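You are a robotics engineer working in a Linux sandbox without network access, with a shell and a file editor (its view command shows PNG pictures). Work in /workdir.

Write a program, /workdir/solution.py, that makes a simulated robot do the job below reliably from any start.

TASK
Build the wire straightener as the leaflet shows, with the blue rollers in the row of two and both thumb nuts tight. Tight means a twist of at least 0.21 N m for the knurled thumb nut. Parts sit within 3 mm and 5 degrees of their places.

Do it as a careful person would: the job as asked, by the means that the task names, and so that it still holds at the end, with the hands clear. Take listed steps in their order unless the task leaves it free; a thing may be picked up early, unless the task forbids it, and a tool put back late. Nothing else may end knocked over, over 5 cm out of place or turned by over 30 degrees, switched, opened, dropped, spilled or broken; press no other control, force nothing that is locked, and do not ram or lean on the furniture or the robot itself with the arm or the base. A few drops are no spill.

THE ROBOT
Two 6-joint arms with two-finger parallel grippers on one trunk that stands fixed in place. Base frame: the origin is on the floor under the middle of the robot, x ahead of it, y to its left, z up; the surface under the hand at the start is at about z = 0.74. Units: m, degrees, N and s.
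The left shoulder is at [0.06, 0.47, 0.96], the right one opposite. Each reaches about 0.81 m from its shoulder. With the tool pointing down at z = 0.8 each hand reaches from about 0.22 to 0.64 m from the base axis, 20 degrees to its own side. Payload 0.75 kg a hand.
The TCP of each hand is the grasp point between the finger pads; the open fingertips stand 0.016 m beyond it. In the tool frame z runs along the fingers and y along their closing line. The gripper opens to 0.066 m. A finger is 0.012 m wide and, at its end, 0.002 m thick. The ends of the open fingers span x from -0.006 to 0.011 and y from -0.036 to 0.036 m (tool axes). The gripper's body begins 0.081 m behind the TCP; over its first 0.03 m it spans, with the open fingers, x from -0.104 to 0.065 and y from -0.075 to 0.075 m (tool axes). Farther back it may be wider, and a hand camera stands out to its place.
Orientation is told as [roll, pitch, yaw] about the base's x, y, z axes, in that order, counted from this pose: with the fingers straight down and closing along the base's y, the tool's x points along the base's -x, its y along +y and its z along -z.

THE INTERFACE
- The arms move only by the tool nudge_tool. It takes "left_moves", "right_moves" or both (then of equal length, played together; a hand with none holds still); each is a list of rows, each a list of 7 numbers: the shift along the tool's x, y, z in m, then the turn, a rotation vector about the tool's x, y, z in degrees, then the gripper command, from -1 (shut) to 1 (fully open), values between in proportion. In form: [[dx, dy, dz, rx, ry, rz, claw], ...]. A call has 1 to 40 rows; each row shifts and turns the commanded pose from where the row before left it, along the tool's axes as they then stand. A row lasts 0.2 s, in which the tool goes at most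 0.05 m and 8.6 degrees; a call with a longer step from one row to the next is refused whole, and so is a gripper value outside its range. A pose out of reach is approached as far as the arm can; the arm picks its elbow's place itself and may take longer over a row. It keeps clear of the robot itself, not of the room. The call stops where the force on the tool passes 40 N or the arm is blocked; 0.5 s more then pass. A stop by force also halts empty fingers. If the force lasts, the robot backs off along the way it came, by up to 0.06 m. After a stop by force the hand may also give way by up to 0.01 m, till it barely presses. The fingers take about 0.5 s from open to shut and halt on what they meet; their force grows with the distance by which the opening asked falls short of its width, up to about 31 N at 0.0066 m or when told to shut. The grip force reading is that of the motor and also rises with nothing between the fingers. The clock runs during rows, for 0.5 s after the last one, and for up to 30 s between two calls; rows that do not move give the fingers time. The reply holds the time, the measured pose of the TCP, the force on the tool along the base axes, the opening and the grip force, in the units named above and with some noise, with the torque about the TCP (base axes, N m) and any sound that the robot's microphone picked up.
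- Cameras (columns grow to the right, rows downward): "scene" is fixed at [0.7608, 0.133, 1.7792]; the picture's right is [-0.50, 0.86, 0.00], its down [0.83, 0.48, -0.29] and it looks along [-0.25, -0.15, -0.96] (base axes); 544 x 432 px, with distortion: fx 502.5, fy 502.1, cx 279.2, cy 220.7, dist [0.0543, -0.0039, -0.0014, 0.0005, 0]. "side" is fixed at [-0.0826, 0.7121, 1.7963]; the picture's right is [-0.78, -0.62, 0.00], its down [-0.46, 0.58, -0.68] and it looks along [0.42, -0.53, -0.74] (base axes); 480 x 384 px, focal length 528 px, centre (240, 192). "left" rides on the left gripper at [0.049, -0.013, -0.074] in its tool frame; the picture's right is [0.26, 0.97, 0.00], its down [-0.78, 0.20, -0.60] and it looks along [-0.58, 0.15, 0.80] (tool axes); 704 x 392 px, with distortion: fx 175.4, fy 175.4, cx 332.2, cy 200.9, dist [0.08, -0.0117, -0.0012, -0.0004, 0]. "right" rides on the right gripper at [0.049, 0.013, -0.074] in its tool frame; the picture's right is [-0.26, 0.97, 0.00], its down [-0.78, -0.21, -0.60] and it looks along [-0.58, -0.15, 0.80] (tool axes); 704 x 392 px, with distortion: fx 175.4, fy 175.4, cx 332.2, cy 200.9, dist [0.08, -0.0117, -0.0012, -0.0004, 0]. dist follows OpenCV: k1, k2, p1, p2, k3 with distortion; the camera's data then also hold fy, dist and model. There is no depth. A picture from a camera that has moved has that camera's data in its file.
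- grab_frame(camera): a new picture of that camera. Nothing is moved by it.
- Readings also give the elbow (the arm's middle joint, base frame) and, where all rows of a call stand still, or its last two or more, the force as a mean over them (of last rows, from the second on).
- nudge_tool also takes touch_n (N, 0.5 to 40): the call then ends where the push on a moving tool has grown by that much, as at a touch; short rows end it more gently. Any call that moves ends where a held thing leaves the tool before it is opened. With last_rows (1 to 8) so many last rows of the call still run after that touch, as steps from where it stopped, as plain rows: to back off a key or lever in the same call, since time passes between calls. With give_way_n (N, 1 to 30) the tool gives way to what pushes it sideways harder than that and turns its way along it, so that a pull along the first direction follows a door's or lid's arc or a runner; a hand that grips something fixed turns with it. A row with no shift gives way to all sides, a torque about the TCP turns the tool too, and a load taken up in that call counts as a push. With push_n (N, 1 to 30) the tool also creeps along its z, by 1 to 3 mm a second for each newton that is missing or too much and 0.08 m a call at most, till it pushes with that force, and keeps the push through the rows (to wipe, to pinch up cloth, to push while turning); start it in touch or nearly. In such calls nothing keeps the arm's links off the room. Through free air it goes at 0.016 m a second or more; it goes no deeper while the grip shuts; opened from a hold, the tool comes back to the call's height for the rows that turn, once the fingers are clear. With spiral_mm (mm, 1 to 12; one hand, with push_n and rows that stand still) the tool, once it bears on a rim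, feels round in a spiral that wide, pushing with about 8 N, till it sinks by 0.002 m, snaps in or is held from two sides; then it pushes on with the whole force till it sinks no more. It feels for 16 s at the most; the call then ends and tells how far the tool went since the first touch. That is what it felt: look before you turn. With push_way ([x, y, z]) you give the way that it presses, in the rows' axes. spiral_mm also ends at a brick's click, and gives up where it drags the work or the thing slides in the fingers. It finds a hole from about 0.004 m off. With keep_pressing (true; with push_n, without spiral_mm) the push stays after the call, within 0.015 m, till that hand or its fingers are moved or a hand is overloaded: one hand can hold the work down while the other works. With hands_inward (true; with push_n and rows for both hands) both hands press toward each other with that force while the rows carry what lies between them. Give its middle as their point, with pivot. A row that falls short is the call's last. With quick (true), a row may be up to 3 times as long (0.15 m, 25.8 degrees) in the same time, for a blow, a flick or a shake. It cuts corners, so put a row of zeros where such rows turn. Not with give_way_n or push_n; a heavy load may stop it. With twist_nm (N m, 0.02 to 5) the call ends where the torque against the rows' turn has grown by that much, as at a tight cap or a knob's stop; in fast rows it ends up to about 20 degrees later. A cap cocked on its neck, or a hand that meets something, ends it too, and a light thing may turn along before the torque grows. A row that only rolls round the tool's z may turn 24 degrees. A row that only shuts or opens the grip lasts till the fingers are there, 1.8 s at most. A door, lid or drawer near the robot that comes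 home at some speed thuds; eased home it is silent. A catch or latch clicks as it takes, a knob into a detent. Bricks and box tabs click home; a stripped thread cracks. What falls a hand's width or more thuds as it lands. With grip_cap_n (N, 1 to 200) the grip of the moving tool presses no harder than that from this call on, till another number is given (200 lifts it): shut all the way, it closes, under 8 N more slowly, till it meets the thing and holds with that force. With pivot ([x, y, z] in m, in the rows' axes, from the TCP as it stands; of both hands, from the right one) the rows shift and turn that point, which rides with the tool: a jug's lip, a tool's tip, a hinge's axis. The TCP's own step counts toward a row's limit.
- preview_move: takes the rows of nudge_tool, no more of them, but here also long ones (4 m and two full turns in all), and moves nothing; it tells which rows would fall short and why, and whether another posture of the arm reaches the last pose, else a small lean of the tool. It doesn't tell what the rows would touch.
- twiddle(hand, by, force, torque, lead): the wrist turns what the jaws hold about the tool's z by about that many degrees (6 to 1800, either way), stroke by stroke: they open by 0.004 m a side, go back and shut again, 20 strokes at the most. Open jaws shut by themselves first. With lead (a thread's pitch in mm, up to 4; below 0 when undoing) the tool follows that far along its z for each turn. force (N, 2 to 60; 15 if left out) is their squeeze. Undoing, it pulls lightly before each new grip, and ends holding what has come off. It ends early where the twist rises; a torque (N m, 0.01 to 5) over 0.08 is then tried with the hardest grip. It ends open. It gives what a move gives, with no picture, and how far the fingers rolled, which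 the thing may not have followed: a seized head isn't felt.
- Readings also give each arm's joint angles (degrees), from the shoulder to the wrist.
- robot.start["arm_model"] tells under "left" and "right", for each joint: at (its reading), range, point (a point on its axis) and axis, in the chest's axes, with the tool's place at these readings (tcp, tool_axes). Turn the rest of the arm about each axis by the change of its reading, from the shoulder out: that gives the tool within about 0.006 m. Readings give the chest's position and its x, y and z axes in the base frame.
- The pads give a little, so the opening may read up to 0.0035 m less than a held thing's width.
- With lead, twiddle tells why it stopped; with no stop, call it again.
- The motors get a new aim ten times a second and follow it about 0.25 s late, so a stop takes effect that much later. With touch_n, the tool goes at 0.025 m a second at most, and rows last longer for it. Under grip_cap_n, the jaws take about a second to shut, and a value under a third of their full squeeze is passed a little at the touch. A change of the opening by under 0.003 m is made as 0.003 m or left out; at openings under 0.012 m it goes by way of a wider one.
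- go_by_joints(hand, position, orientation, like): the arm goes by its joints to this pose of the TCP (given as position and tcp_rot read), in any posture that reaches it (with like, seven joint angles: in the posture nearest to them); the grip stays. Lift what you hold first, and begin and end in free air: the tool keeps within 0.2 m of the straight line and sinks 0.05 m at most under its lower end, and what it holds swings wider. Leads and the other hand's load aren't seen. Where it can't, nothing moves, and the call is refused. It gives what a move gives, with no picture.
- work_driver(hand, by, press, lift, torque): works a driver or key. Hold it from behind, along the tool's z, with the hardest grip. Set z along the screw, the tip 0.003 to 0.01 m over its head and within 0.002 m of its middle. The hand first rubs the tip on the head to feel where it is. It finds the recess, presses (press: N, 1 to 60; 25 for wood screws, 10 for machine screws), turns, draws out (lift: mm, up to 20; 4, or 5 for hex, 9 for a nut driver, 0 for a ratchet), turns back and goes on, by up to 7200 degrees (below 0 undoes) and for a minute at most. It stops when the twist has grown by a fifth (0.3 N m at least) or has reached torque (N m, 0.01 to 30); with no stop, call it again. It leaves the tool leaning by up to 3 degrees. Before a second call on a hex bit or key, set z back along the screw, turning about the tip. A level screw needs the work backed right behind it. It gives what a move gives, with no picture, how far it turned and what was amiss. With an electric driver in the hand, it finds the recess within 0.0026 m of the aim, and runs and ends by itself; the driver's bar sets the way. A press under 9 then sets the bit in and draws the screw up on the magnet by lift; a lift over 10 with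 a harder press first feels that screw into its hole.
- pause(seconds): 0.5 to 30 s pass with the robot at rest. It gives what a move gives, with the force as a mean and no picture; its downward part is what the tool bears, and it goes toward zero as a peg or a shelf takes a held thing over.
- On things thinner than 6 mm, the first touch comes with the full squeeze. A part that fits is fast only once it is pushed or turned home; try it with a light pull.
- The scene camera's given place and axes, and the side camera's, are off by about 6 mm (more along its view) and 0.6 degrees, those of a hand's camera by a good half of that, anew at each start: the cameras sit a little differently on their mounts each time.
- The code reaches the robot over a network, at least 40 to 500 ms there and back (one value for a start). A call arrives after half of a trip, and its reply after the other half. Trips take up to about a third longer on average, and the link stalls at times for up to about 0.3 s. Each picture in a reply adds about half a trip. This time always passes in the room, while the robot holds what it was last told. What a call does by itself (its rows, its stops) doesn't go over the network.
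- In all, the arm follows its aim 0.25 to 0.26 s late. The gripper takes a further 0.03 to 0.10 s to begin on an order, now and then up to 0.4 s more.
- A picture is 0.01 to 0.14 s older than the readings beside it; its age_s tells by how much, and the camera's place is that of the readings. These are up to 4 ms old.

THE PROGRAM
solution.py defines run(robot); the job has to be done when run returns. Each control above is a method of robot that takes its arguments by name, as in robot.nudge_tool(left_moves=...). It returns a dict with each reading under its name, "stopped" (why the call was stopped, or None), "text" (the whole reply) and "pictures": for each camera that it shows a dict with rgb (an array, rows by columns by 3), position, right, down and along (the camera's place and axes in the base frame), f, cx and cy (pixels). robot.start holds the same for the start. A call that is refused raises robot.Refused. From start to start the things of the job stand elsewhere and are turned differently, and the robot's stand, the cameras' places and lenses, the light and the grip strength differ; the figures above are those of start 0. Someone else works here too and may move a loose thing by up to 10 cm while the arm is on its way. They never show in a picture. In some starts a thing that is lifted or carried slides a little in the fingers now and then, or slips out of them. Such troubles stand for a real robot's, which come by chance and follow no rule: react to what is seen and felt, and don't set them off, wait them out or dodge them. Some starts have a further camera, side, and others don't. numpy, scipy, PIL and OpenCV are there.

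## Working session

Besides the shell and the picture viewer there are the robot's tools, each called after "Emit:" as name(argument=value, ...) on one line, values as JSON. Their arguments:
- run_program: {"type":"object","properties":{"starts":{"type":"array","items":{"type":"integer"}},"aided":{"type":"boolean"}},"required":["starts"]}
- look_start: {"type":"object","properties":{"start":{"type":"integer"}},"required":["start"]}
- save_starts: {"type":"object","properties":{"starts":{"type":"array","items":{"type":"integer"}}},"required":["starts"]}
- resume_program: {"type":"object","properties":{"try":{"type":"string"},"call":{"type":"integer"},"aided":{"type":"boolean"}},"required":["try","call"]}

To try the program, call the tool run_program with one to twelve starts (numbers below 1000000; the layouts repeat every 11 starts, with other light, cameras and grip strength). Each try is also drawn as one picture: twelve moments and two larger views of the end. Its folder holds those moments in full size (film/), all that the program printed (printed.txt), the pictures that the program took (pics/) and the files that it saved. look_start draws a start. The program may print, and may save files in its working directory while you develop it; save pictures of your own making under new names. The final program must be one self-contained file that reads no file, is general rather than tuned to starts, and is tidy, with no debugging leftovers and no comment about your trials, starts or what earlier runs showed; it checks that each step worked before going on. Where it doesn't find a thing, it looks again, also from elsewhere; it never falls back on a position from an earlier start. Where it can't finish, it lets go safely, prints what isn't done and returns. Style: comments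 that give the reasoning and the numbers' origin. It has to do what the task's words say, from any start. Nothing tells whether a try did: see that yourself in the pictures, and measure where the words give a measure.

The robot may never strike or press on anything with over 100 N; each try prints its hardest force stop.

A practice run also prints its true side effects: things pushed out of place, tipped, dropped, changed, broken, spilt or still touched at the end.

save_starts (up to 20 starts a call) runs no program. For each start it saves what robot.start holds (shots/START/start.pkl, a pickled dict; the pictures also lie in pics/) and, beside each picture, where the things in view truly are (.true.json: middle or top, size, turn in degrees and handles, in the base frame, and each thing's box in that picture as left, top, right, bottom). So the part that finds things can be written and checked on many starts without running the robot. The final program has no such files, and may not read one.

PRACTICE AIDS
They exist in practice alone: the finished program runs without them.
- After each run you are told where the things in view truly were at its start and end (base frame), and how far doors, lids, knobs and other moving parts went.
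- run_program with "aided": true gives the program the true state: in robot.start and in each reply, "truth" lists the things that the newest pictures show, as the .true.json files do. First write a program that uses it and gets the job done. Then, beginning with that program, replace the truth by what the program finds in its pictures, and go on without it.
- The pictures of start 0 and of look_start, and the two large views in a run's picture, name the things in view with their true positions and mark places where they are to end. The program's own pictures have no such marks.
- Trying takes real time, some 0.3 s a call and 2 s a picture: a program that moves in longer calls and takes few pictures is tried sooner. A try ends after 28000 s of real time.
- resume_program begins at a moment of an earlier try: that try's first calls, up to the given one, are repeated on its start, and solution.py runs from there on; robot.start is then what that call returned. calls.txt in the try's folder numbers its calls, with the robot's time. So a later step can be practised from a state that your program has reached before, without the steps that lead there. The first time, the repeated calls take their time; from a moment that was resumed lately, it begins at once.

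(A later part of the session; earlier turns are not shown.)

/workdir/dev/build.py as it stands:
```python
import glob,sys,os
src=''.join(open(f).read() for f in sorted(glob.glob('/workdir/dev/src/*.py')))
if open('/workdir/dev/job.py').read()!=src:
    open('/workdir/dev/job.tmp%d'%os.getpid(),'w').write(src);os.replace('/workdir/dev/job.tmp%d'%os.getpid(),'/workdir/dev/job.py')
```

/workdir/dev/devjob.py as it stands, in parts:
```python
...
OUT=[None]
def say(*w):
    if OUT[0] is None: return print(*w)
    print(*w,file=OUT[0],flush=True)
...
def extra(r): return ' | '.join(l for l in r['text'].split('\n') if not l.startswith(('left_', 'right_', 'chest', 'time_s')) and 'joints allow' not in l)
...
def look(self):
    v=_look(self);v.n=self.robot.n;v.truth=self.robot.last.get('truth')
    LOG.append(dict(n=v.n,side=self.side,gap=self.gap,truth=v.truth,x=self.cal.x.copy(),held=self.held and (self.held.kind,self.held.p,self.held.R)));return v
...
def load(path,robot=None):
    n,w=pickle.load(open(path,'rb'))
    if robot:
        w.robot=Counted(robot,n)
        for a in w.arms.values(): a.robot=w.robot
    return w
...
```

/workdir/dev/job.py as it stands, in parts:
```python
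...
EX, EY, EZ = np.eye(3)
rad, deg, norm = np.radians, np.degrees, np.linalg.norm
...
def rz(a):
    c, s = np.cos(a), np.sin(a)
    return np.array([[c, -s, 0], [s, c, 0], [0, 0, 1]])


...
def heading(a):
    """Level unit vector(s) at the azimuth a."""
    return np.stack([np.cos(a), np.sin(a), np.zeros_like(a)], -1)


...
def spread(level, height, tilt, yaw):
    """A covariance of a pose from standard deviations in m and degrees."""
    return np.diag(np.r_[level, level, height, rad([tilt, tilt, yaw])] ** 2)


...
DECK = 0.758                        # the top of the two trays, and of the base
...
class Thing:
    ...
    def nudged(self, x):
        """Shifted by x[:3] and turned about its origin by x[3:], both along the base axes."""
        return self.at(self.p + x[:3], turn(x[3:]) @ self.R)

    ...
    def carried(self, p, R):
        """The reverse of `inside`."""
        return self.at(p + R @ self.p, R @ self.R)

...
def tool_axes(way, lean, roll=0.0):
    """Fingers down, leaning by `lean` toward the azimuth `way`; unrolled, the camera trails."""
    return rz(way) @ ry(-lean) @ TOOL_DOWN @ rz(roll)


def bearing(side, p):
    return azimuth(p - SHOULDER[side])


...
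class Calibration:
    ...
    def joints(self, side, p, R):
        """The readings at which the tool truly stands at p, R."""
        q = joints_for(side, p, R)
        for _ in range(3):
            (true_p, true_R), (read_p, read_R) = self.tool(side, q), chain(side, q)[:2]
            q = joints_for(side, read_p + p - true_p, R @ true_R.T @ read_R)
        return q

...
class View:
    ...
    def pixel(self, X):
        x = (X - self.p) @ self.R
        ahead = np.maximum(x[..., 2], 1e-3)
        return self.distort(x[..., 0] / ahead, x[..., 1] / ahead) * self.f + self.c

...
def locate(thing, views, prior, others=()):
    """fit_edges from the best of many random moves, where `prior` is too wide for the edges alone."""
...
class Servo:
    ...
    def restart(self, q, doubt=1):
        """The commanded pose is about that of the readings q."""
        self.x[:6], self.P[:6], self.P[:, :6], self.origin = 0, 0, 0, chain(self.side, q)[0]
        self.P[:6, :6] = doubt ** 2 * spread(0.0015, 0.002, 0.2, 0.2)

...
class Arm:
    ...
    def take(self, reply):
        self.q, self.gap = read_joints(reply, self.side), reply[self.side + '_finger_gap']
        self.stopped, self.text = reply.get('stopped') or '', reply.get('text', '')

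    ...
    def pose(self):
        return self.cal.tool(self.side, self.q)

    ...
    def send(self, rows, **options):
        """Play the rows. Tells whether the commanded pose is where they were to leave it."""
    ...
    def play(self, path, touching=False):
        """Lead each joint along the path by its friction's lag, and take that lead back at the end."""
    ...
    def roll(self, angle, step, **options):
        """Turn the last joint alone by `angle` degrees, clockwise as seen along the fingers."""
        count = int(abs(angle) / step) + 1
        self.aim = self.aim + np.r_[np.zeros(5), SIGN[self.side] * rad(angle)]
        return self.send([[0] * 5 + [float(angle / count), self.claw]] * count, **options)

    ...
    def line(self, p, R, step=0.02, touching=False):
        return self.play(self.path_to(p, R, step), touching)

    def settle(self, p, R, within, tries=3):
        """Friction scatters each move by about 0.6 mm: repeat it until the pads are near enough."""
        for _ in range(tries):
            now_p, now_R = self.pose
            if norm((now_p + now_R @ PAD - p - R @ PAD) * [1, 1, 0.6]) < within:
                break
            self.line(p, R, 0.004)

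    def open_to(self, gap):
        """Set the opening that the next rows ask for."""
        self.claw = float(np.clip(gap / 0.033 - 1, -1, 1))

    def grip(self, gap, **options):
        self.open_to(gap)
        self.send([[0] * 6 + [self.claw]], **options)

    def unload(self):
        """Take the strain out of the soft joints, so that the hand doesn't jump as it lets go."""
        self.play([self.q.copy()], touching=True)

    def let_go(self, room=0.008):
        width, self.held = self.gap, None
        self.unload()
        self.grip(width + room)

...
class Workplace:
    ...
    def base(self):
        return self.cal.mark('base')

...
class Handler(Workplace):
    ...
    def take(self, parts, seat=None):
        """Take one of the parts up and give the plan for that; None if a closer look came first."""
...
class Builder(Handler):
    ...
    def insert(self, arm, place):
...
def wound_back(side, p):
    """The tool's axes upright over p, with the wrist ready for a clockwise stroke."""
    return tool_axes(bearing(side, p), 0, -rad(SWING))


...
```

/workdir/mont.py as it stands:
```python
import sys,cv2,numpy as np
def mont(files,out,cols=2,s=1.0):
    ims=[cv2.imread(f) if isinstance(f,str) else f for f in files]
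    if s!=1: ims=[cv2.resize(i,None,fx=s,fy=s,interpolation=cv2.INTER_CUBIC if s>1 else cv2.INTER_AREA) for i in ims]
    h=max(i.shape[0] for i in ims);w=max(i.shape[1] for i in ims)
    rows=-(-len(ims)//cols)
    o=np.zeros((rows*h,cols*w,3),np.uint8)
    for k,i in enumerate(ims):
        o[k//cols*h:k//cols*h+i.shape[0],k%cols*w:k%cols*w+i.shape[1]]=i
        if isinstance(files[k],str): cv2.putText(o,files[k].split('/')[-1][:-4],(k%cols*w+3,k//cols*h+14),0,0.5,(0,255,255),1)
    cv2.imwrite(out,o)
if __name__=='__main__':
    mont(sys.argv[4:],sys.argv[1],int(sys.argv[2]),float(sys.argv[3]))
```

```bash
cd /workdir; grep -n -i "twiddle\|twist" runs/016_start10/notes.txt | cut -c1-420 | head; cat > solution.py <<'E'
import sys
sys.path.insert(0,'/workdir/dev')
from devjob import *
def run(robot):
    import devjob
    devjob.OUT[0]=open('notes.txt','w')
    w=load('/workdir/runs/017_start8/cp164.pkl',robot)
    arm=w.arms['right'];arm.take(robot.start);arm.aim=arm.q.copy();arm.servo.restart(arm.q,4);arm.open_to(.042)
    place=w.to_tighten[0];seat=place.carried(w.base.p,w.base.R)
    def log(tag):
        r=w.robot.last;Rt=arm.pose[1]
        say(tag,'q6 %.1f lag %.1f'%(deg(arm.q[5]),deg(arm.aim[5]-arm.q[5])),'tq %.2f'%r['right_torque'][2],'F',np.array(r['right_wrist_force'])@Rt,(arm.pose[0]-p)@Rt*1e3,'gap %.1f'%(arm.gap*1e3),r['right_grip_force'])
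    R=wound_back('right',seat.p);p=seat.p-R@[0.0012,0,0.0135]
    def centre():
        arm.line(p,R,.008);arm.settle(p,R,.0006,5)
    def steps(n,a):
        for k in range(n):
            arm.aim[5]+=rad(a)
            arm.send([[0]*5+[float(a),-1]]+[[0]*6+[-1]]*3);log(k)
    centre();arm.grip(0,grip_cap_n=200);log('grip');arm.roll(42,6);steps(12,5);arm.let_go(.014);log('open')
    centre();arm.grip(0);log('grip');steps(6,3);arm.let_go(.014);log('open')
    for tq in (.22,.3,.4):
        centre()
        r=w.robot.twiddle(hand='right',by=60,force=30,torque=tq,lead=1.25);arm.take(r);arm.aim=arm.q.copy();arm.servo.restart(arm.q,4);say(extra(r));log('tw');arm.open_to(.042)
    centre();arm.grip(0);log('grip');steps(6,3);arm.let_go(.014);log('open')
    R=R@rz(rad(100));p=seat.p-R@[0.0012,0,0.0135]
    centre();arm.grip(0);log('grip');steps(16,-4);arm.let_go(.014);log('open')
E
```

```text
458:681 t1158 twiddle [-3.1 -0.4  7.6] 144 42 None : [[1.0, 0.0, 0.0], [0.0, 1.0, 0.0], [0.0, 0.0, 1.0]]
461:682 t1218 twiddle [-2.  -3.6  7.2] 151 42 None : [[1.0, 0.0, 0.0], [0.0, 1.0, 0.0], [0.0, 0.0, 1.0]]
465:683 t1265 twiddle [ 2.2 16.1  3.7] 175 0.00 the grip shut on nothing : [[1.0, 0.0, 0.0], [0.0, 1.0, 0.0], [0.0, 0.0, 1.0]]
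479:699 t1350 twiddle [ 0.1 -1.4  4.4] 152 42 None : [[1.0, 0.0, 0.0], [0.0, 1.0, 0.0], [0.0, 0.0, 1.0]]
482:700 t1427 twiddle [-1.4  1.3  0.9] 148 66 None : [[1.0, 0.0, 0.0], [0.0, 1.0, 0.0], [0.0, 0.0, 1.0]]
485:   !! 701 the twist at the wrist rose to the torque asked for fingers rolled: 324.0 | strokes: 4 | stopped: the twist at the wrist rose to the torque asked for
486:701 t1464 twiddle [-0.4 -1.5  2. ] 120 42 the twist at the wrist rose to the torque asked for : [[1.0, 0.0, 0.0], [0.0, 1.0, 0.0], [0.0, 0.0, 1.0]]
489:stopped: the twist at the wrist rose to the torque asked for
```

Emit:
resume_program(try="017_start8", call=229)

```text
start 8: the program ran to its end; ended at 607 s after 96 calls; force stops 0; side effects: none; picture: runs/020_start8/film.png
truly, at the start (base frame, m): straightener base middle [0.572, -0.053, 0.77], turned 130.0 degrees; steel axle middle [0.644, 0.285, 0.762], turned -46.0 degrees; flanged bronze bush middle [0.404, 0.292, 0.749], turned -89.0 degrees; white guide roller middle [0.534, -0.235, 0.766], turned 157.0 degrees; steel axle middle [0.509, 0.111, 0.762], turned 144.0 degrees; flanged bronze bush middle [0.594, 0.136, 0.768], turned 12.0 degrees; white guide roller middle [0.47, -0.304, 0.766], turned 172.0 degrees; steel axle middle [0.552, 0.425, 0.748], turned 144.0 degrees; flanged bronze bush middle [0.59, 0.336, 0.768], turned 7.0 degrees; white guide roller middle [0.533, -0.375, 0.766], turned 52.0 degrees; steel axle middle [0.595, 0.393, 0.762], turned 174.0 degrees; flanged bronze bush middle [0.549, 0.196, 0.768], turned -14.0 degrees; blue guide roller middle [0.532, -0.484, 0.758], turned 0.0 degrees; steel axle middle [0.644, 0.138, 0.762], turned -86.0 degrees; flanged bronze bush middle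 [0.462, 0.092, 0.75], turned -5.0 degrees; blue guide roller middle [0.421, -0.237, 0.758], turned 116.0 degrees
truly, at the end (base frame, m): straightener base middle [0.351, -0.054, 0.77], turned 166.0 degrees; steel axle middle [0.644, 0.285, 0.762], turned -46.0 degrees; flanged bronze bush middle [0.404, 0.292, 0.749], turned -89.0 degrees; white guide roller middle [0.534, -0.235, 0.766], turned 157.0 degrees; steel axle middle [0.509, 0.111, 0.762], turned 144.0 degrees; flanged bronze bush middle [0.594, 0.136, 0.768], turned 12.0 degrees; white guide roller middle [0.47, -0.304, 0.766], turned 172.0 degrees; steel axle middle [0.552, 0.425, 0.748], turned 144.0 degrees; flanged bronze bush middle [0.59, 0.336, 0.768], turned 7.0 degrees; white guide roller middle [0.533, -0.375, 0.766], turned 52.0 degrees; steel axle middle [0.595, 0.393, 0.762], turned 174.0 degrees; flanged bronze bush middle [0.549, 0.196, 0.768], turned -14.0 degrees; blue guide roller middle [0.532, -0.484, 0.758], turned 0.0 degrees; steel axle middle [0.644, 0.138, 0.762], turned -86.0 degrees; flanged bronze bush middle [0.462, 0.092, 0.75], turned -5.0 degrees; blue guide roller middle [0.421, -0.237, 0.758], turned 116.0 degrees
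```

```bash
cd /workdir; cut -c1-420 runs/020_start8/notes.txt
```

```text
grip q6 -137.8 lag 0.5 tq 0.00 F [-0.4  1.  -1.2] [ 1.6 -0.4 -3.3] gap 27.1 26.9
0 q6 -91.3 lag 1.0 tq 0.04 F [ 0.9 -0.4 -1.8] [ 1.  -1.1 -3.2] gap 27.1 26.8
1 q6 -86.3 lag 0.9 tq 0.14 F [ 0.5 -0.1 -2. ] [ 0.9 -1.2 -3.1] gap 27.1 27.0
2 q6 -81.5 lag 1.1 tq 0.16 F [-0.   1.  -1.1] [ 0.6 -1.2 -3.1] gap 26.8 26.9
3 q6 -76.4 lag 1.1 tq 0.11 F [ 1.1 -0.1  0.5] [ 0.7 -1.2 -3.1] gap 26.6 26.9
4 q6 -71.3 lag 1.0 tq 0.16 F [ 1.3  0.1 -1. ] [ 0.4 -1.3 -3.1] gap 26.6 27.3
5 q6 -66.3 lag 1.0 tq 0.23 F [ 0.2 -0.9 -0.3] [-0.  -1.2 -3.1] gap 26.6 27.0
6 q6 -61.7 lag 1.4 tq 0.24 F [ 0.7 -0.6  0.9] [-0.4 -1.  -3.2] gap 26.6 27.4
7 q6 -56.5 lag 1.2 tq 0.22 F [ 0.4 -2.  -1.6] [-0.5 -1.2 -3.2] gap 26.6 26.5
8 q6 -51.5 lag 1.2 tq 0.19 F [-0.1  0.3 -0.2] [-0.8 -1.2 -3.4] gap 26.6 27.4
9 q6 -46.3 lag 1.0 tq 0.11 F [-0.   0.4 -0.5] [-1.1 -1.1 -3.5] gap 26.6 27.0
10 q6 -42.0 lag 1.7 tq 0.25 F [1.1 1.3 0.8] [-0.4 -1.2 -3.6] gap 26.4 26.7
11 q6 -37.0 lag 1.6 tq 0.29 F [ 1.4  0.6 -3. ] [ 0.3 -1.1 -3.4] gap 26.6 26.8
open q6 -36.8 lag 0.4 tq -0.02 F [-1.  -0.9  0.7] [-0.5 -1.9 -3.5] gap 40.7 0.1
grip q6 -137.9 lag 0.6 tq 0.03 F [ 0.6  0.5 -0.2] [ 0.8  0.2 -0.8] gap 26.4 27.6
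0 q6 -135.5 lag 1.2 tq 0.07 F [ 1.6  0.1 -0.2] [ 0.9  0.  -0.8] gap 26.6 27.1
1 q6 -132.5 lag 1.2 tq 0.14 F [ 1.6 -0.5  0.3] [ 1.2 -0.  -0.9] gap 26.6 26.9
2 q6 -129.9 lag 1.6 tq 0.23 F [1.5 0.  0.6] [ 1.3 -0.1 -0.9] gap 26.6 27.1
3 q6 -127.0 lag 1.6 tq 0.26 F [ 1.5 -1.  -0.7] [ 1.7 -0.3 -0.8] gap 26.6 26.8
4 q6 -124.2 lag 1.9 tq 0.26 F [ 1.5 -0.7  0.4] [ 2.  -0.3 -0.9] gap 26.6 27.0
5 q6 -120.7 lag 1.4 tq 0.27 F [ 1.4 -0.7  0. ] [ 2.8 -0.3 -0.8] gap 26.8 27.3
open q6 -120.7 lag 0.6 tq 0.02 F [0.9 0.6 0.9] [ 3.  -0.1 -0.9] gap 40.7 0.1
   !! 208 the twist at the wrist rose to the torque asked for fingers rolled: 7.0 | strokes: 2 | stopped: the twist at the wrist rose to the torque asked for
fingers rolled: 7.0 | strokes: 2 | stopped: the twist at the wrist rose to the torque asked for
tw q6 -126.9 lag 0.0 tq 0.00 F [-1.2  1.9 -0.1] [ 1.9  0.2 -0.5] gap 41.8 0.0
   !! 213 the twist at the wrist rose to the torque asked for fingers rolled: 51.0 | strokes: 2 | stopped: the twist at the wrist rose to the torque asked for
fingers rolled: 51.0 | strokes: 2 | stopped: the twist at the wrist rose to the torque asked for
tw q6 -122.3 lag 0.0 tq -0.05 F [ 0.5  0.1 -0.4] [ 3.3 -0.2 -3.8] gap 41.8 0.1
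   !! 220 the grip shut on nothing fingers rolled: 46.0 | strokes: 1 | stopped: the grip shut on nothing
fingers rolled: 46.0 | strokes: 1 | stopped: the grip shut on nothing
tw q6 -97.4 lag 0.0 tq 0.03 F [-1.2  1.2 -1.8] [26.3 10.4  1.2] gap 0.0 14.6
grip q6 -137.7 lag -0.1 tq -0.01 F [-0.4  1.4 -0.3] [ 2.3  2.4 -0.1] gap 26.6 27.1
0 q6 -135.7 lag 0.8 tq 0.11 F [0.6 2.6 1. ] [ 2.9  2.5 -0.1] gap 26.4 26.7
1 q6 -132.7 lag 0.8 tq 0.18 F [ 1.9  1.3 -0.5] [ 3.4  2.4 -0.2] gap 26.4 26.4
2 q6 -129.8 lag 1.0 tq 0.23 F [ 0.9  1.2 -0.7] [ 3.6  2.3 -0.1] gap 26.4 26.9
3 q6 -126.8 lag 1.0 tq 0.21 F [ 1.8  1.  -0.6] [ 4.   2.2 -0.1] gap 26.6 26.8
4 q6 -123.6 lag 0.7 tq 0.02 F [1.6 0.6 0. ] [ 4.8  2.6 -0. ] gap 26.2 27.3
5 q6 -120.2 lag 0.3 tq 0.08 F [ 2.   0.6 -0.5] [ 5.8  2.4 -0.3] gap 25.7 27.1
open q6 -120.2 lag -0.0 tq 0.01 F [-0.7  2.2  0.1] [ 5.9  2.4 -0.4] gap 39.6 0.0
grip q6 -37.9 lag 0.0 tq 0.02 F [1.1 1.7 0. ] [-0.6  1.5 -0.5] gap 26.6 27.3
0 q6 -40.8 lag -1.1 tq -0.27 F [ 0.1  1.3 -0.9] [-1.3  1.4 -0.4] gap 26.6 27.4
1 q6 -45.2 lag -0.7 tq -0.22 F [-1.   0.6 -1.4] [-2.4  1.9 -0.5] gap 26.4 27.0
2 q6 -49.1 lag -0.7 tq -0.21 F [-0.1  1.6 -0.1] [-2.2  2.  -0.7] gap 26.4 27.1
3 q6 -53.3 lag -0.6 tq -0.17 F [-0.4  2.1 -2.6] [-2.7  2.3 -0.2] gap 26.4 27.7
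4 q6 -57.1 lag -0.8 tq -0.11 F [-0.2  2.8 -0.6] [-3.5  2.7 -0.4] gap 26.6 26.7
5 q6 -61.0 lag -0.9 tq -0.23 F [-1.2  2.1 -0.8] [-4.2  2.7 -0.4] gap 26.6 27.0
6 q6 -64.7 lag -1.2 tq -0.25 F [-0.4  2.5 -1.8] [-5.4  2.7 -0.5] gap 26.6 27.1
7 q6 -69.1 lag -0.8 tq -0.22 F [-1.7  3.7 -1.9] [-6.5  2.8 -0.4] gap 26.6 26.6
8 q6 -73.2 lag -0.6 tq -0.18 F [-0.2  4.3 -0.7] [-7.7  3.3 -0.2] gap 26.4 26.7
9 q6 -77.1 lag -0.7 tq -0.17 F [-1.4  5.4 -0.3] [-8.9  3.3 -0.2] gap 26.2 26.2
10 q6 -81.1 lag -0.8 tq -0.22 F [-2.5  5.9  0.3] [-10.1   3.5  -0.3] gap 26.2 27.7
11 q6 -85.3 lag -0.6 tq -0.10 F [-4.4  6.5 -2.7] [-12.1   3.2   0.3] gap 25.1 27.3
12 q6 -89.2 lag -0.7 tq -0.26 F [-4.5  6.1  0.6] [-14.2   3.5   0.4] gap 23.8 26.4
   !! 256 stopped in row 1 (right hand): the held thing left the tool; the commanded pose is now the measured one stopped in row 1 (right hand): the held thing left the tool; the commanded pose is now the measured one
13 q6 -92.1 lag 0.0 tq 0.00 F [0.1 0.3 0.4] [-24.1   2.    0.3] gap 0.0 21.0
14 q6 -95.6 lag -0.6 tq -0.06 F [-0.2 -0.3 -1.1] [-24.3   0.1   0.4] gap 0.0 21.1
15 q6 -99.7 lag -0.5 tq -0.03 F [-0.6  1.6 -0.1] [-24.5  -0.7   0.4] gap 0.0 21.0
open q6 -99.7 lag -0.1 tq -0.04 F [ 0.3 -3.8  0.7] [-24.3  -5.   -4.4] gap 14.1 0.0
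```

```bash
cd /workdir; cat > solution.py <<'E'
import sys
sys.path.insert(0,'/workdir/dev')
from devjob import *
def run(robot):
    import devjob
    devjob.OUT[0]=open('notes.txt','w')
    w=load('/workdir/runs/017_start8/cp164.pkl',robot)
    arm=w.arms['right'];arm.take(robot.start);arm.aim=arm.q.copy();arm.servo.restart(arm.q,4);arm.open_to(.042)
    place=w.to_tighten[0];seat=place.carried(w.base.p,w.base.R)
    def log(*tag):
        r=w.robot.last;Rt=arm.pose[1]
        say('L',*tag,'q6 %.1f'%(deg(arm.q[5])),'tq %.2f'%r['right_torque'][2],(arm.pose[0]-p)@Rt*1e3,'gap %.1f'%(arm.gap*1e3),'STOP' if 'grew' in arm.stopped else arm.stopped[:50])
    def centre(a):
        nonlocal p
        R=wound_back('right',seat.p)@rz(rad(a));p=seat.p-R@[0.0025,0,0.0135]
        arm.line(p,R,.008);arm.settle(p,R,.0006,5)
    p=None
    centre(0);arm.grip(0,grip_cap_n=200);log('grip');arm.roll(90,3,twist_nm=.18);log('down');arm.let_go(.014)
    for step in (1.5,6,23):
        for tw in (.21,.24,.27,.30,.34,.38,.44):
            ok=0
            for a in (0,15):
                centre(a+100);arm.grip(0);g=arm.gap;q=arm.q[5];e=(arm.pose[0]-p)@arm.pose[1]*1e3
                arm.roll(32,step,twist_nm=tw);log(step,tw,a,'g0 %.1f'%(g*1e3),e,'turned %.0f'%deg(arm.q[5]-q));ok+='grew' in arm.stopped
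                arm.held=None;arm.unload();arm.grip(.042)
            if not ok: break
    w.robot.grab_frame(camera='right')
E
```

```text
(no output)
```

Emit:
resume_program(try="017_start8", call=229)

```text
start 8: the program ran to its end; ended at 731 s after 195 calls; force stops 0; side effects: none; picture: runs/021_start8/film.png
truly, at the start (base frame, m): straightener base middle [0.572, -0.053, 0.77], turned 130.0 degrees; steel axle middle [0.644, 0.285, 0.762], turned -46.0 degrees; flanged bronze bush middle [0.404, 0.292, 0.749], turned -89.0 degrees; white guide roller middle [0.534, -0.235, 0.766], turned 157.0 degrees; steel axle middle [0.509, 0.111, 0.762], turned 144.0 degrees; flanged bronze bush middle [0.594, 0.136, 0.768], turned 12.0 degrees; white guide roller middle [0.47, -0.304, 0.766], turned 172.0 degrees; steel axle middle [0.552, 0.425, 0.748], turned 144.0 degrees; flanged bronze bush middle [0.59, 0.336, 0.768], turned 7.0 degrees; white guide roller middle [0.533, -0.375, 0.766], turned 52.0 degrees; steel axle middle [0.595, 0.393, 0.762], turned 174.0 degrees; flanged bronze bush middle [0.549, 0.196, 0.768], turned -14.0 degrees; blue guide roller middle [0.532, -0.484, 0.758], turned 0.0 degrees; steel axle middle [0.644, 0.138, 0.762], turned -86.0 degrees; flanged bronze bush middle [0.462, 0.092, 0.75], turned -5.0 degrees; blue guide roller middle [0.421, -0.237, 0.758], turned 116.0 degrees
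truly, at the end (base frame, m): straightener base middle [0.352, -0.053, 0.77], turned 166.0 degrees; steel axle middle [0.644, 0.285, 0.762], turned -46.0 degrees; flanged bronze bush middle [0.404, 0.292, 0.749], turned -89.0 degrees; white guide roller middle [0.534, -0.235, 0.766], turned 157.0 degrees; steel axle middle [0.509, 0.111, 0.762], turned 144.0 degrees; flanged bronze bush middle [0.594, 0.136, 0.768], turned 12.0 degrees; white guide roller middle [0.47, -0.304, 0.766], turned 172.0 degrees; steel axle middle [0.552, 0.425, 0.748], turned 144.0 degrees; flanged bronze bush middle [0.59, 0.336, 0.768], turned 7.0 degrees; white guide roller middle [0.533, -0.375, 0.766], turned 52.0 degrees; steel axle middle [0.595, 0.393, 0.762], turned 174.0 degrees; flanged bronze bush middle [0.549, 0.196, 0.768], turned -14.0 degrees; blue guide roller middle [0.532, -0.484, 0.758], turned 0.0 degrees; steel axle middle [0.644, 0.138, 0.762], turned -86.0 degrees; flanged bronze bush middle [0.462, 0.092, 0.75], turned -5.0 degrees; blue guide roller middle [0.421, -0.237, 0.758], turned 116.0 degrees
```

```bash
cd /workdir; grep -v '!!' runs/021_start8/notes.txt | cut -c1-200; ls runs/021_start8/pics | tail -3
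```

```text
L grip q6 -138.0 tq -0.01 [ 1.2 -0.1  0.1] gap 27.1 
L down q6 -66.5 tq -0.19 [-0.7 -2.2 -0. ] gap 26.6 STOP
L 1.5 0.21 0 g0 27.1 [-0.6 -0.1 -0. ] turned 19 q6 -19.0 tq -0.11 [-0.2 -0.6 -0.1] gap 26.6 STOP
L 1.5 0.21 15 g0 26.6 [-1.7  0.3 -4.4] turned 4 q6 -19.1 tq -0.03 [-1.7  0.3 -4.4] gap 26.6 STOP
L 1.5 0.24 0 g0 27.1 [-1.1  0.1 -1.4] turned 31 q6 -6.9 tq 0.20 [-1.3 -1.2 -2. ] gap 26.6 
L 1.5 0.24 15 g0 26.6 [-1.7 -0.  -1.8] turned 7 q6 -15.6 tq -0.11 [-2.1 -0.4 -1.9] gap 26.4 STOP
L 1.5 0.27 0 g0 26.8 [-1.  -0.  -1.2] turned 31 q6 -6.6 tq 0.22 [ 0.  -1.4 -1.9] gap 26.6 
L 1.5 0.27 15 g0 26.8 [-1.  -0.3 -2.3] turned 30 q6 7.6 tq -0.07 [-1.9 -1.2 -2.2] gap 26.8 STOP
L 1.5 0.3 0 g0 26.8 [-0.  -0.1 -0.5] turned 31 q6 -6.6 tq 0.22 [ 0.3 -1.4 -1. ] gap 26.6 
L 1.5 0.3 15 g0 26.8 [ 0.2 -0.1 -0.8] turned 31 q6 7.9 tq 0.28 [-0.8 -1.5 -1.3] gap 26.6 
L 6 0.21 0 g0 26.6 [ 0.4 -0.1 -0.9] turned 3 q6 -34.3 tq -0.06 [ 0.5 -0.1 -1. ] gap 26.8 STOP
L 6 0.21 15 g0 26.8 [-0.4 -0.  -0.8] turned 10 q6 -12.4 tq -0.16 [-0.9 -0.5 -0.8] gap 26.6 STOP
L 6 0.24 0 g0 26.6 [-1.1 -0.3 -1.7] turned 4 q6 -33.4 tq -0.11 [ 0.  -0.5 -1.6] gap 26.8 STOP
L 6 0.24 15 g0 26.8 [-0.4 -0.1 -1.3] turned 11 q6 -11.4 tq -0.16 [-1.1 -0.8 -1.3] gap 26.4 STOP
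L 6 0.27 0 g0 26.6 [ 0.1 -0.2  0.2] turned 31 q6 -6.7 tq 0.23 [-1.1 -1.5  0.1] gap 26.6 
L 6 0.27 15 g0 26.8 [-0.1  0.1  0.1] turned 31 q6 7.9 tq 0.28 [-0.  -1.3 -0.6] gap 26.8 
L 23 0.21 0 g0 26.6 [ 0.4 -0.1  0. ] turned 5 q6 -32.7 tq -0.11 [ 1.6 -0.4  0. ] gap 26.8 STOP
L 23 0.21 15 g0 26.8 [-1.3  0.1 -0.7] turned 14 q6 -9.2 tq -0.19 [-1.7 -1.1 -0.8] gap 26.8 STOP
L 23 0.24 0 g0 26.8 [-0.  -0.  -0.5] turned 31 q6 -6.9 tq 0.24 [ 0.1 -1.1 -0.4] gap 26.6 
L 23 0.24 15 g0 26.8 [ 0.1 -0.  -0.5] turned 30 q6 6.6 tq -0.11 [-0.3 -1.6 -0.8] gap 26.8 STOP
L 23 0.27 0 g0 26.8 [-1.5  0.1 -0.6] turned 31 q6 -6.9 tq 0.25 [-0.7 -1.5 -0.7] gap 26.8 
L 23 0.27 15 g0 26.8 [ 0.2 -0.1 -0.1] turned 31 q6 8.2 tq 0.33 [-0.6 -1.7 -0.1] gap 27.1 
472_right.json
472_right.png
```

```bash
cd /workdir; python3 - <<'E'
import cv2
im=cv2.imread('runs/021_start8/pics/472_right.png');print(im.shape)
c=im[110:300,220:450];cv2.imwrite('v/nut.png',cv2.resize(c,None,fx=5,fy=5,interpolation=cv2.INTER_CUBIC))
E
grep -rho "grip_force[^,]*" runs/00[3-9]*/printed.txt 2>/dev/null | sort | uniq -c | sort -rn | head
```

```text
(392, 704, 3)
      2 grip_force: 0.1
      2 grip_force: 0.0
      1 grip_force: 31.1
      1 grip_force: 14.8
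```

View /workdir/v/nut.png

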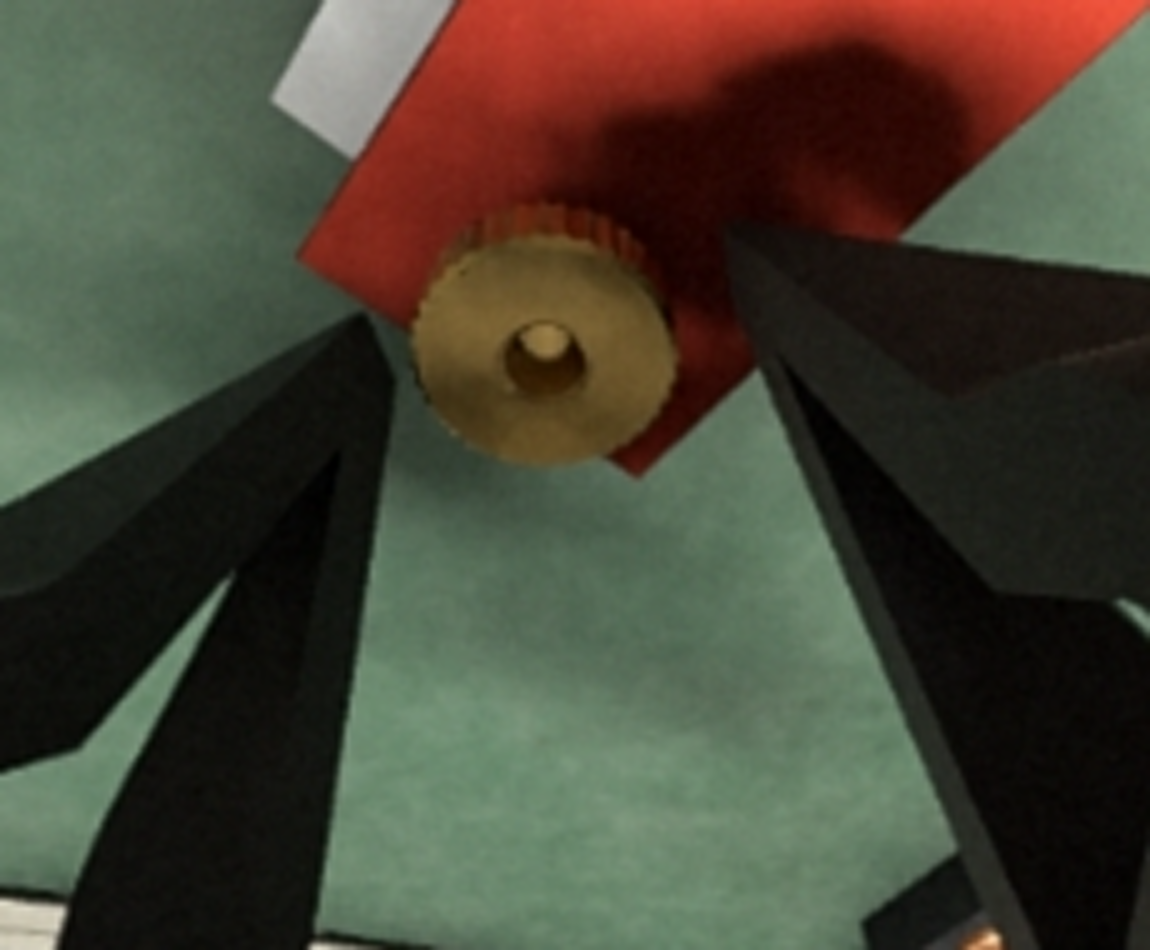

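```bash
cd /workdir; cat > solution.py <<'E'
import sys
sys.path.insert(0,'/workdir/dev')
from devjob import *
def run(robot):
    import devjob
    devjob.OUT[0]=open('notes.txt','w')
    w=load('/workdir/runs/017_start8/cp164.pkl',robot)
    arm=w.arms['right'];arm.take(robot.start);arm.aim=arm.q.copy();arm.servo.restart(arm.q,4);arm.open_to(.042)
    place=w.to_tighten[0];seat=place.carried(w.base.p,w.base.R)
    V=[]
    def tq():
        r=[w.robot.pause(seconds=.5)['right_torque'][2] for _ in range(6)]
        return '%.3f'%np.mean(r)
    def log(*tag):
        r=w.robot.last;Rt=arm.pose[1]
        say('L',*tag,'q6 %.1f'%(deg(arm.q[5])),'tq %.2f'%r['right_torque'][2],(arm.pose[0]-p)@Rt*1e3,'gap %.1f'%(arm.gap*1e3),arm.stopped[:50])
    def centre(a):
        nonlocal p
        R=wound_back('right',seat.p)@rz(rad(a));p=seat.p-R@[0.0025,0,0.0135]
        arm.line(p,R,.008);arm.settle(p,R,.0006,4)
    def shot(tag):
        arm.open_to(.042);R=wound_back('right',seat.p)@rz(rad(100));q=seat.p-R@[0.0025,0,0.0135]
        arm.line(q,R,.008);arm.settle(q,R,.0006,2);V.append((tag,arm.look(),seat));pickle.dump(V,open('V.pkl','wb'))
    p=None
    centre(0);centre(100);shot('start');arm.grip(.042,grip_cap_n=200)
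    for k,a in enumerate((25,20,15,15,15,15,15,15,25,25,25,25)):
        centre(100+(0,25,45,60,45,60,45,60,45,52,60,67)[k]);arm.grip(0);g=arm.gap;arm.roll(a,3);log(k,'g0 %.1f'%(g*1e3),tq());arm.let_go(.014);shot('up%d'%k)
    knurl=seat.p+0.003*EZ
    for lean in (30,45,55):
        for k in range(3):
            lam=rad(lean);way=bearing('right',seat.p)+rad(20-10*k)
            def pose(turned):
                R=tool_axes(way-turned,lam)
                h=.017*np.cos(lam)+.002*np.sin(lam)+.0015
                return np.r_[seat.p[:2],DECK+.0305+h]-heading(way-turned)*(0.004 if lean<50 else .003),R
            p,R=pose(0)
            arm.line(p+.03*EZ,R,.01);arm.line(p,R,.006);arm.settle(p,R,.0008,4);arm.grip(0);g=arm.gap
            for t in range(3):
                arm.play([arm.cal.joints('right',*pose(rad(10*t+d))) for d in (2,4,6,8,10)],touching=True);p=pose(rad(10*t+10))[0];log('lean',lean,k,t,'g0 %.1f'%(g*1e3))
            arm.let_go(.014);arm.line(arm.pose[0]+.03*EZ,arm.pose[1],.01);R=wound_back('right',seat.p)@rz(rad(100));arm.line(seat.p+.045*EZ,R,.01);shot('lean%d_%d'%(lean,k));arm.line(seat.p+.045*EZ,R,.01)
E
cat > dev/nutang.py <<'E'
from util import *
V=pickle.load(open(sys.argv[1],'rb'))
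A=np.arange(720)*np.pi/360;P=[];S=[]
for tag,v,seat in V:
    nut=seat.nudged(locate(seat,[v],spread(.002,.0003,.3,.3))[0]);g=v.rgb.astype(np.float32).mean(2)
    def samp(X):
        u=v.pixel(X.reshape(-1,3)).astype(np.float32).reshape(*X.shape[:-1],2);return cv2.remap(g,u[...,0],u[...,1],cv2.INTER_CUBIC)
    top=np.log(samp(nut.p+np.array([heading(A)*r+.0073*EZ for r in np.arange(.006,.0126,.0005)])))
    P.append(top)
P=np.array(P);from scipy.ndimage import gaussian_filter1d as gf
H=gf(P,3,axis=2,mode='wrap')-gf(P,40,axis=2,mode='wrap')
cv2.imwrite('/workdir/v/pol.png',np.clip(128+H.reshape(-1,720)*1500,0,255).astype(np.uint8).repeat(2,0))
def shift(a,b):
    c=np.fft.irfft((np.fft.rfft(a).conj()*np.fft.rfft(b)).sum(0));k=c.argmax();return -((k+360)%720-360)/2,c.max()/norm(a)/norm(b)
for k,(tag,v,seat) in enumerate(V): print(tag,'%.1f (%.2f)'%shift(H[0],H[k]),'%.1f (%.2f)'%shift(H[max(k-1,0)],H[k]),'%.1f (%.2f)'%shift(H[-1],H[k]))
E
```

```text
(no output)
```

Emit:
resume_program(try="017_start8", call=229)

```text
start 8: the program ran to its end; ended at 962 s after 392 calls; force stops 0; side effects: none; picture: runs/022_start8/film.png
truly, at the start (base frame, m): straightener base middle [0.572, -0.053, 0.77], turned 130.0 degrees; steel axle middle [0.644, 0.285, 0.762], turned -46.0 degrees; flanged bronze bush middle [0.404, 0.292, 0.749], turned -89.0 degrees; white guide roller middle [0.534, -0.235, 0.766], turned 157.0 degrees; steel axle middle [0.509, 0.111, 0.762], turned 144.0 degrees; flanged bronze bush middle [0.594, 0.136, 0.768], turned 12.0 degrees; white guide roller middle [0.47, -0.304, 0.766], turned 172.0 degrees; steel axle middle [0.552, 0.425, 0.748], turned 144.0 degrees; flanged bronze bush middle [0.59, 0.336, 0.768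], turned 7.0 degrees; white guide roller middle [0.533, -0.375, 0.766], turned 52.0 degrees; steel axle middle [0.595, 0.393, 0.762], turned 174.0 degrees; flanged bronze bush middle [0.549, 0.196, 0.768], turned -14.0 degrees; blue guide roller middle [0.532, -0.484, 0.758], turned 0.0 degrees; steel axle middle [0.644, 0.138, 0.762], turned -86.0 degrees; flanged bronze bush middle [0.462, 0.092, 0.75], turned -5.0 degrees; blue guide roller middle [0.421, -0.237, 0.758], turned 116.0 degrees
truly, at the end (base frame, m): straightener base middle [0.351, -0.052, 0.77], turned 167.0 degrees; steel axle middle [0.644, 0.285, 0.762], turned -46.0 degrees; flanged bronze bush middle [0.404, 0.292, 0.749], turned -89.0 degrees; white guide roller middle [0.534, -0.235, 0.766], turned 157.0 degrees; steel axle middle [0.509, 0.111, 0.762], turned 144.0 degrees; flanged bronze bush middle [0.594, 0.136, 0.768], turned 12.0 degrees; white guide roller middle [0.47, -0.304, 0.766], turned 172.0 degrees; steel axle middle [0.552, 0.425, 0.748], turned 144.0 degrees; flanged bronze bush middle [0.59, 0.336, 0.768], turned 7.0 degrees; white guide roller middle [0.533, -0.375, 0.766], turned 52.0 degrees; steel axle middle [0.595, 0.393, 0.762], turned 174.0 degrees; flanged bronze bush middle [0.549, 0.196, 0.768], turned -14.0 degrees; blue guide roller middle [0.532, -0.484, 0.758], turned 0.0 degrees; steel axle middle [0.644, 0.138, 0.762], turned -86.0 degrees; flanged bronze bush middle [0.462, 0.092, 0.75], turned -5.0 degrees; blue guide roller middle [0.421, -0.237, 0.758], turned 116.0 degrees
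```

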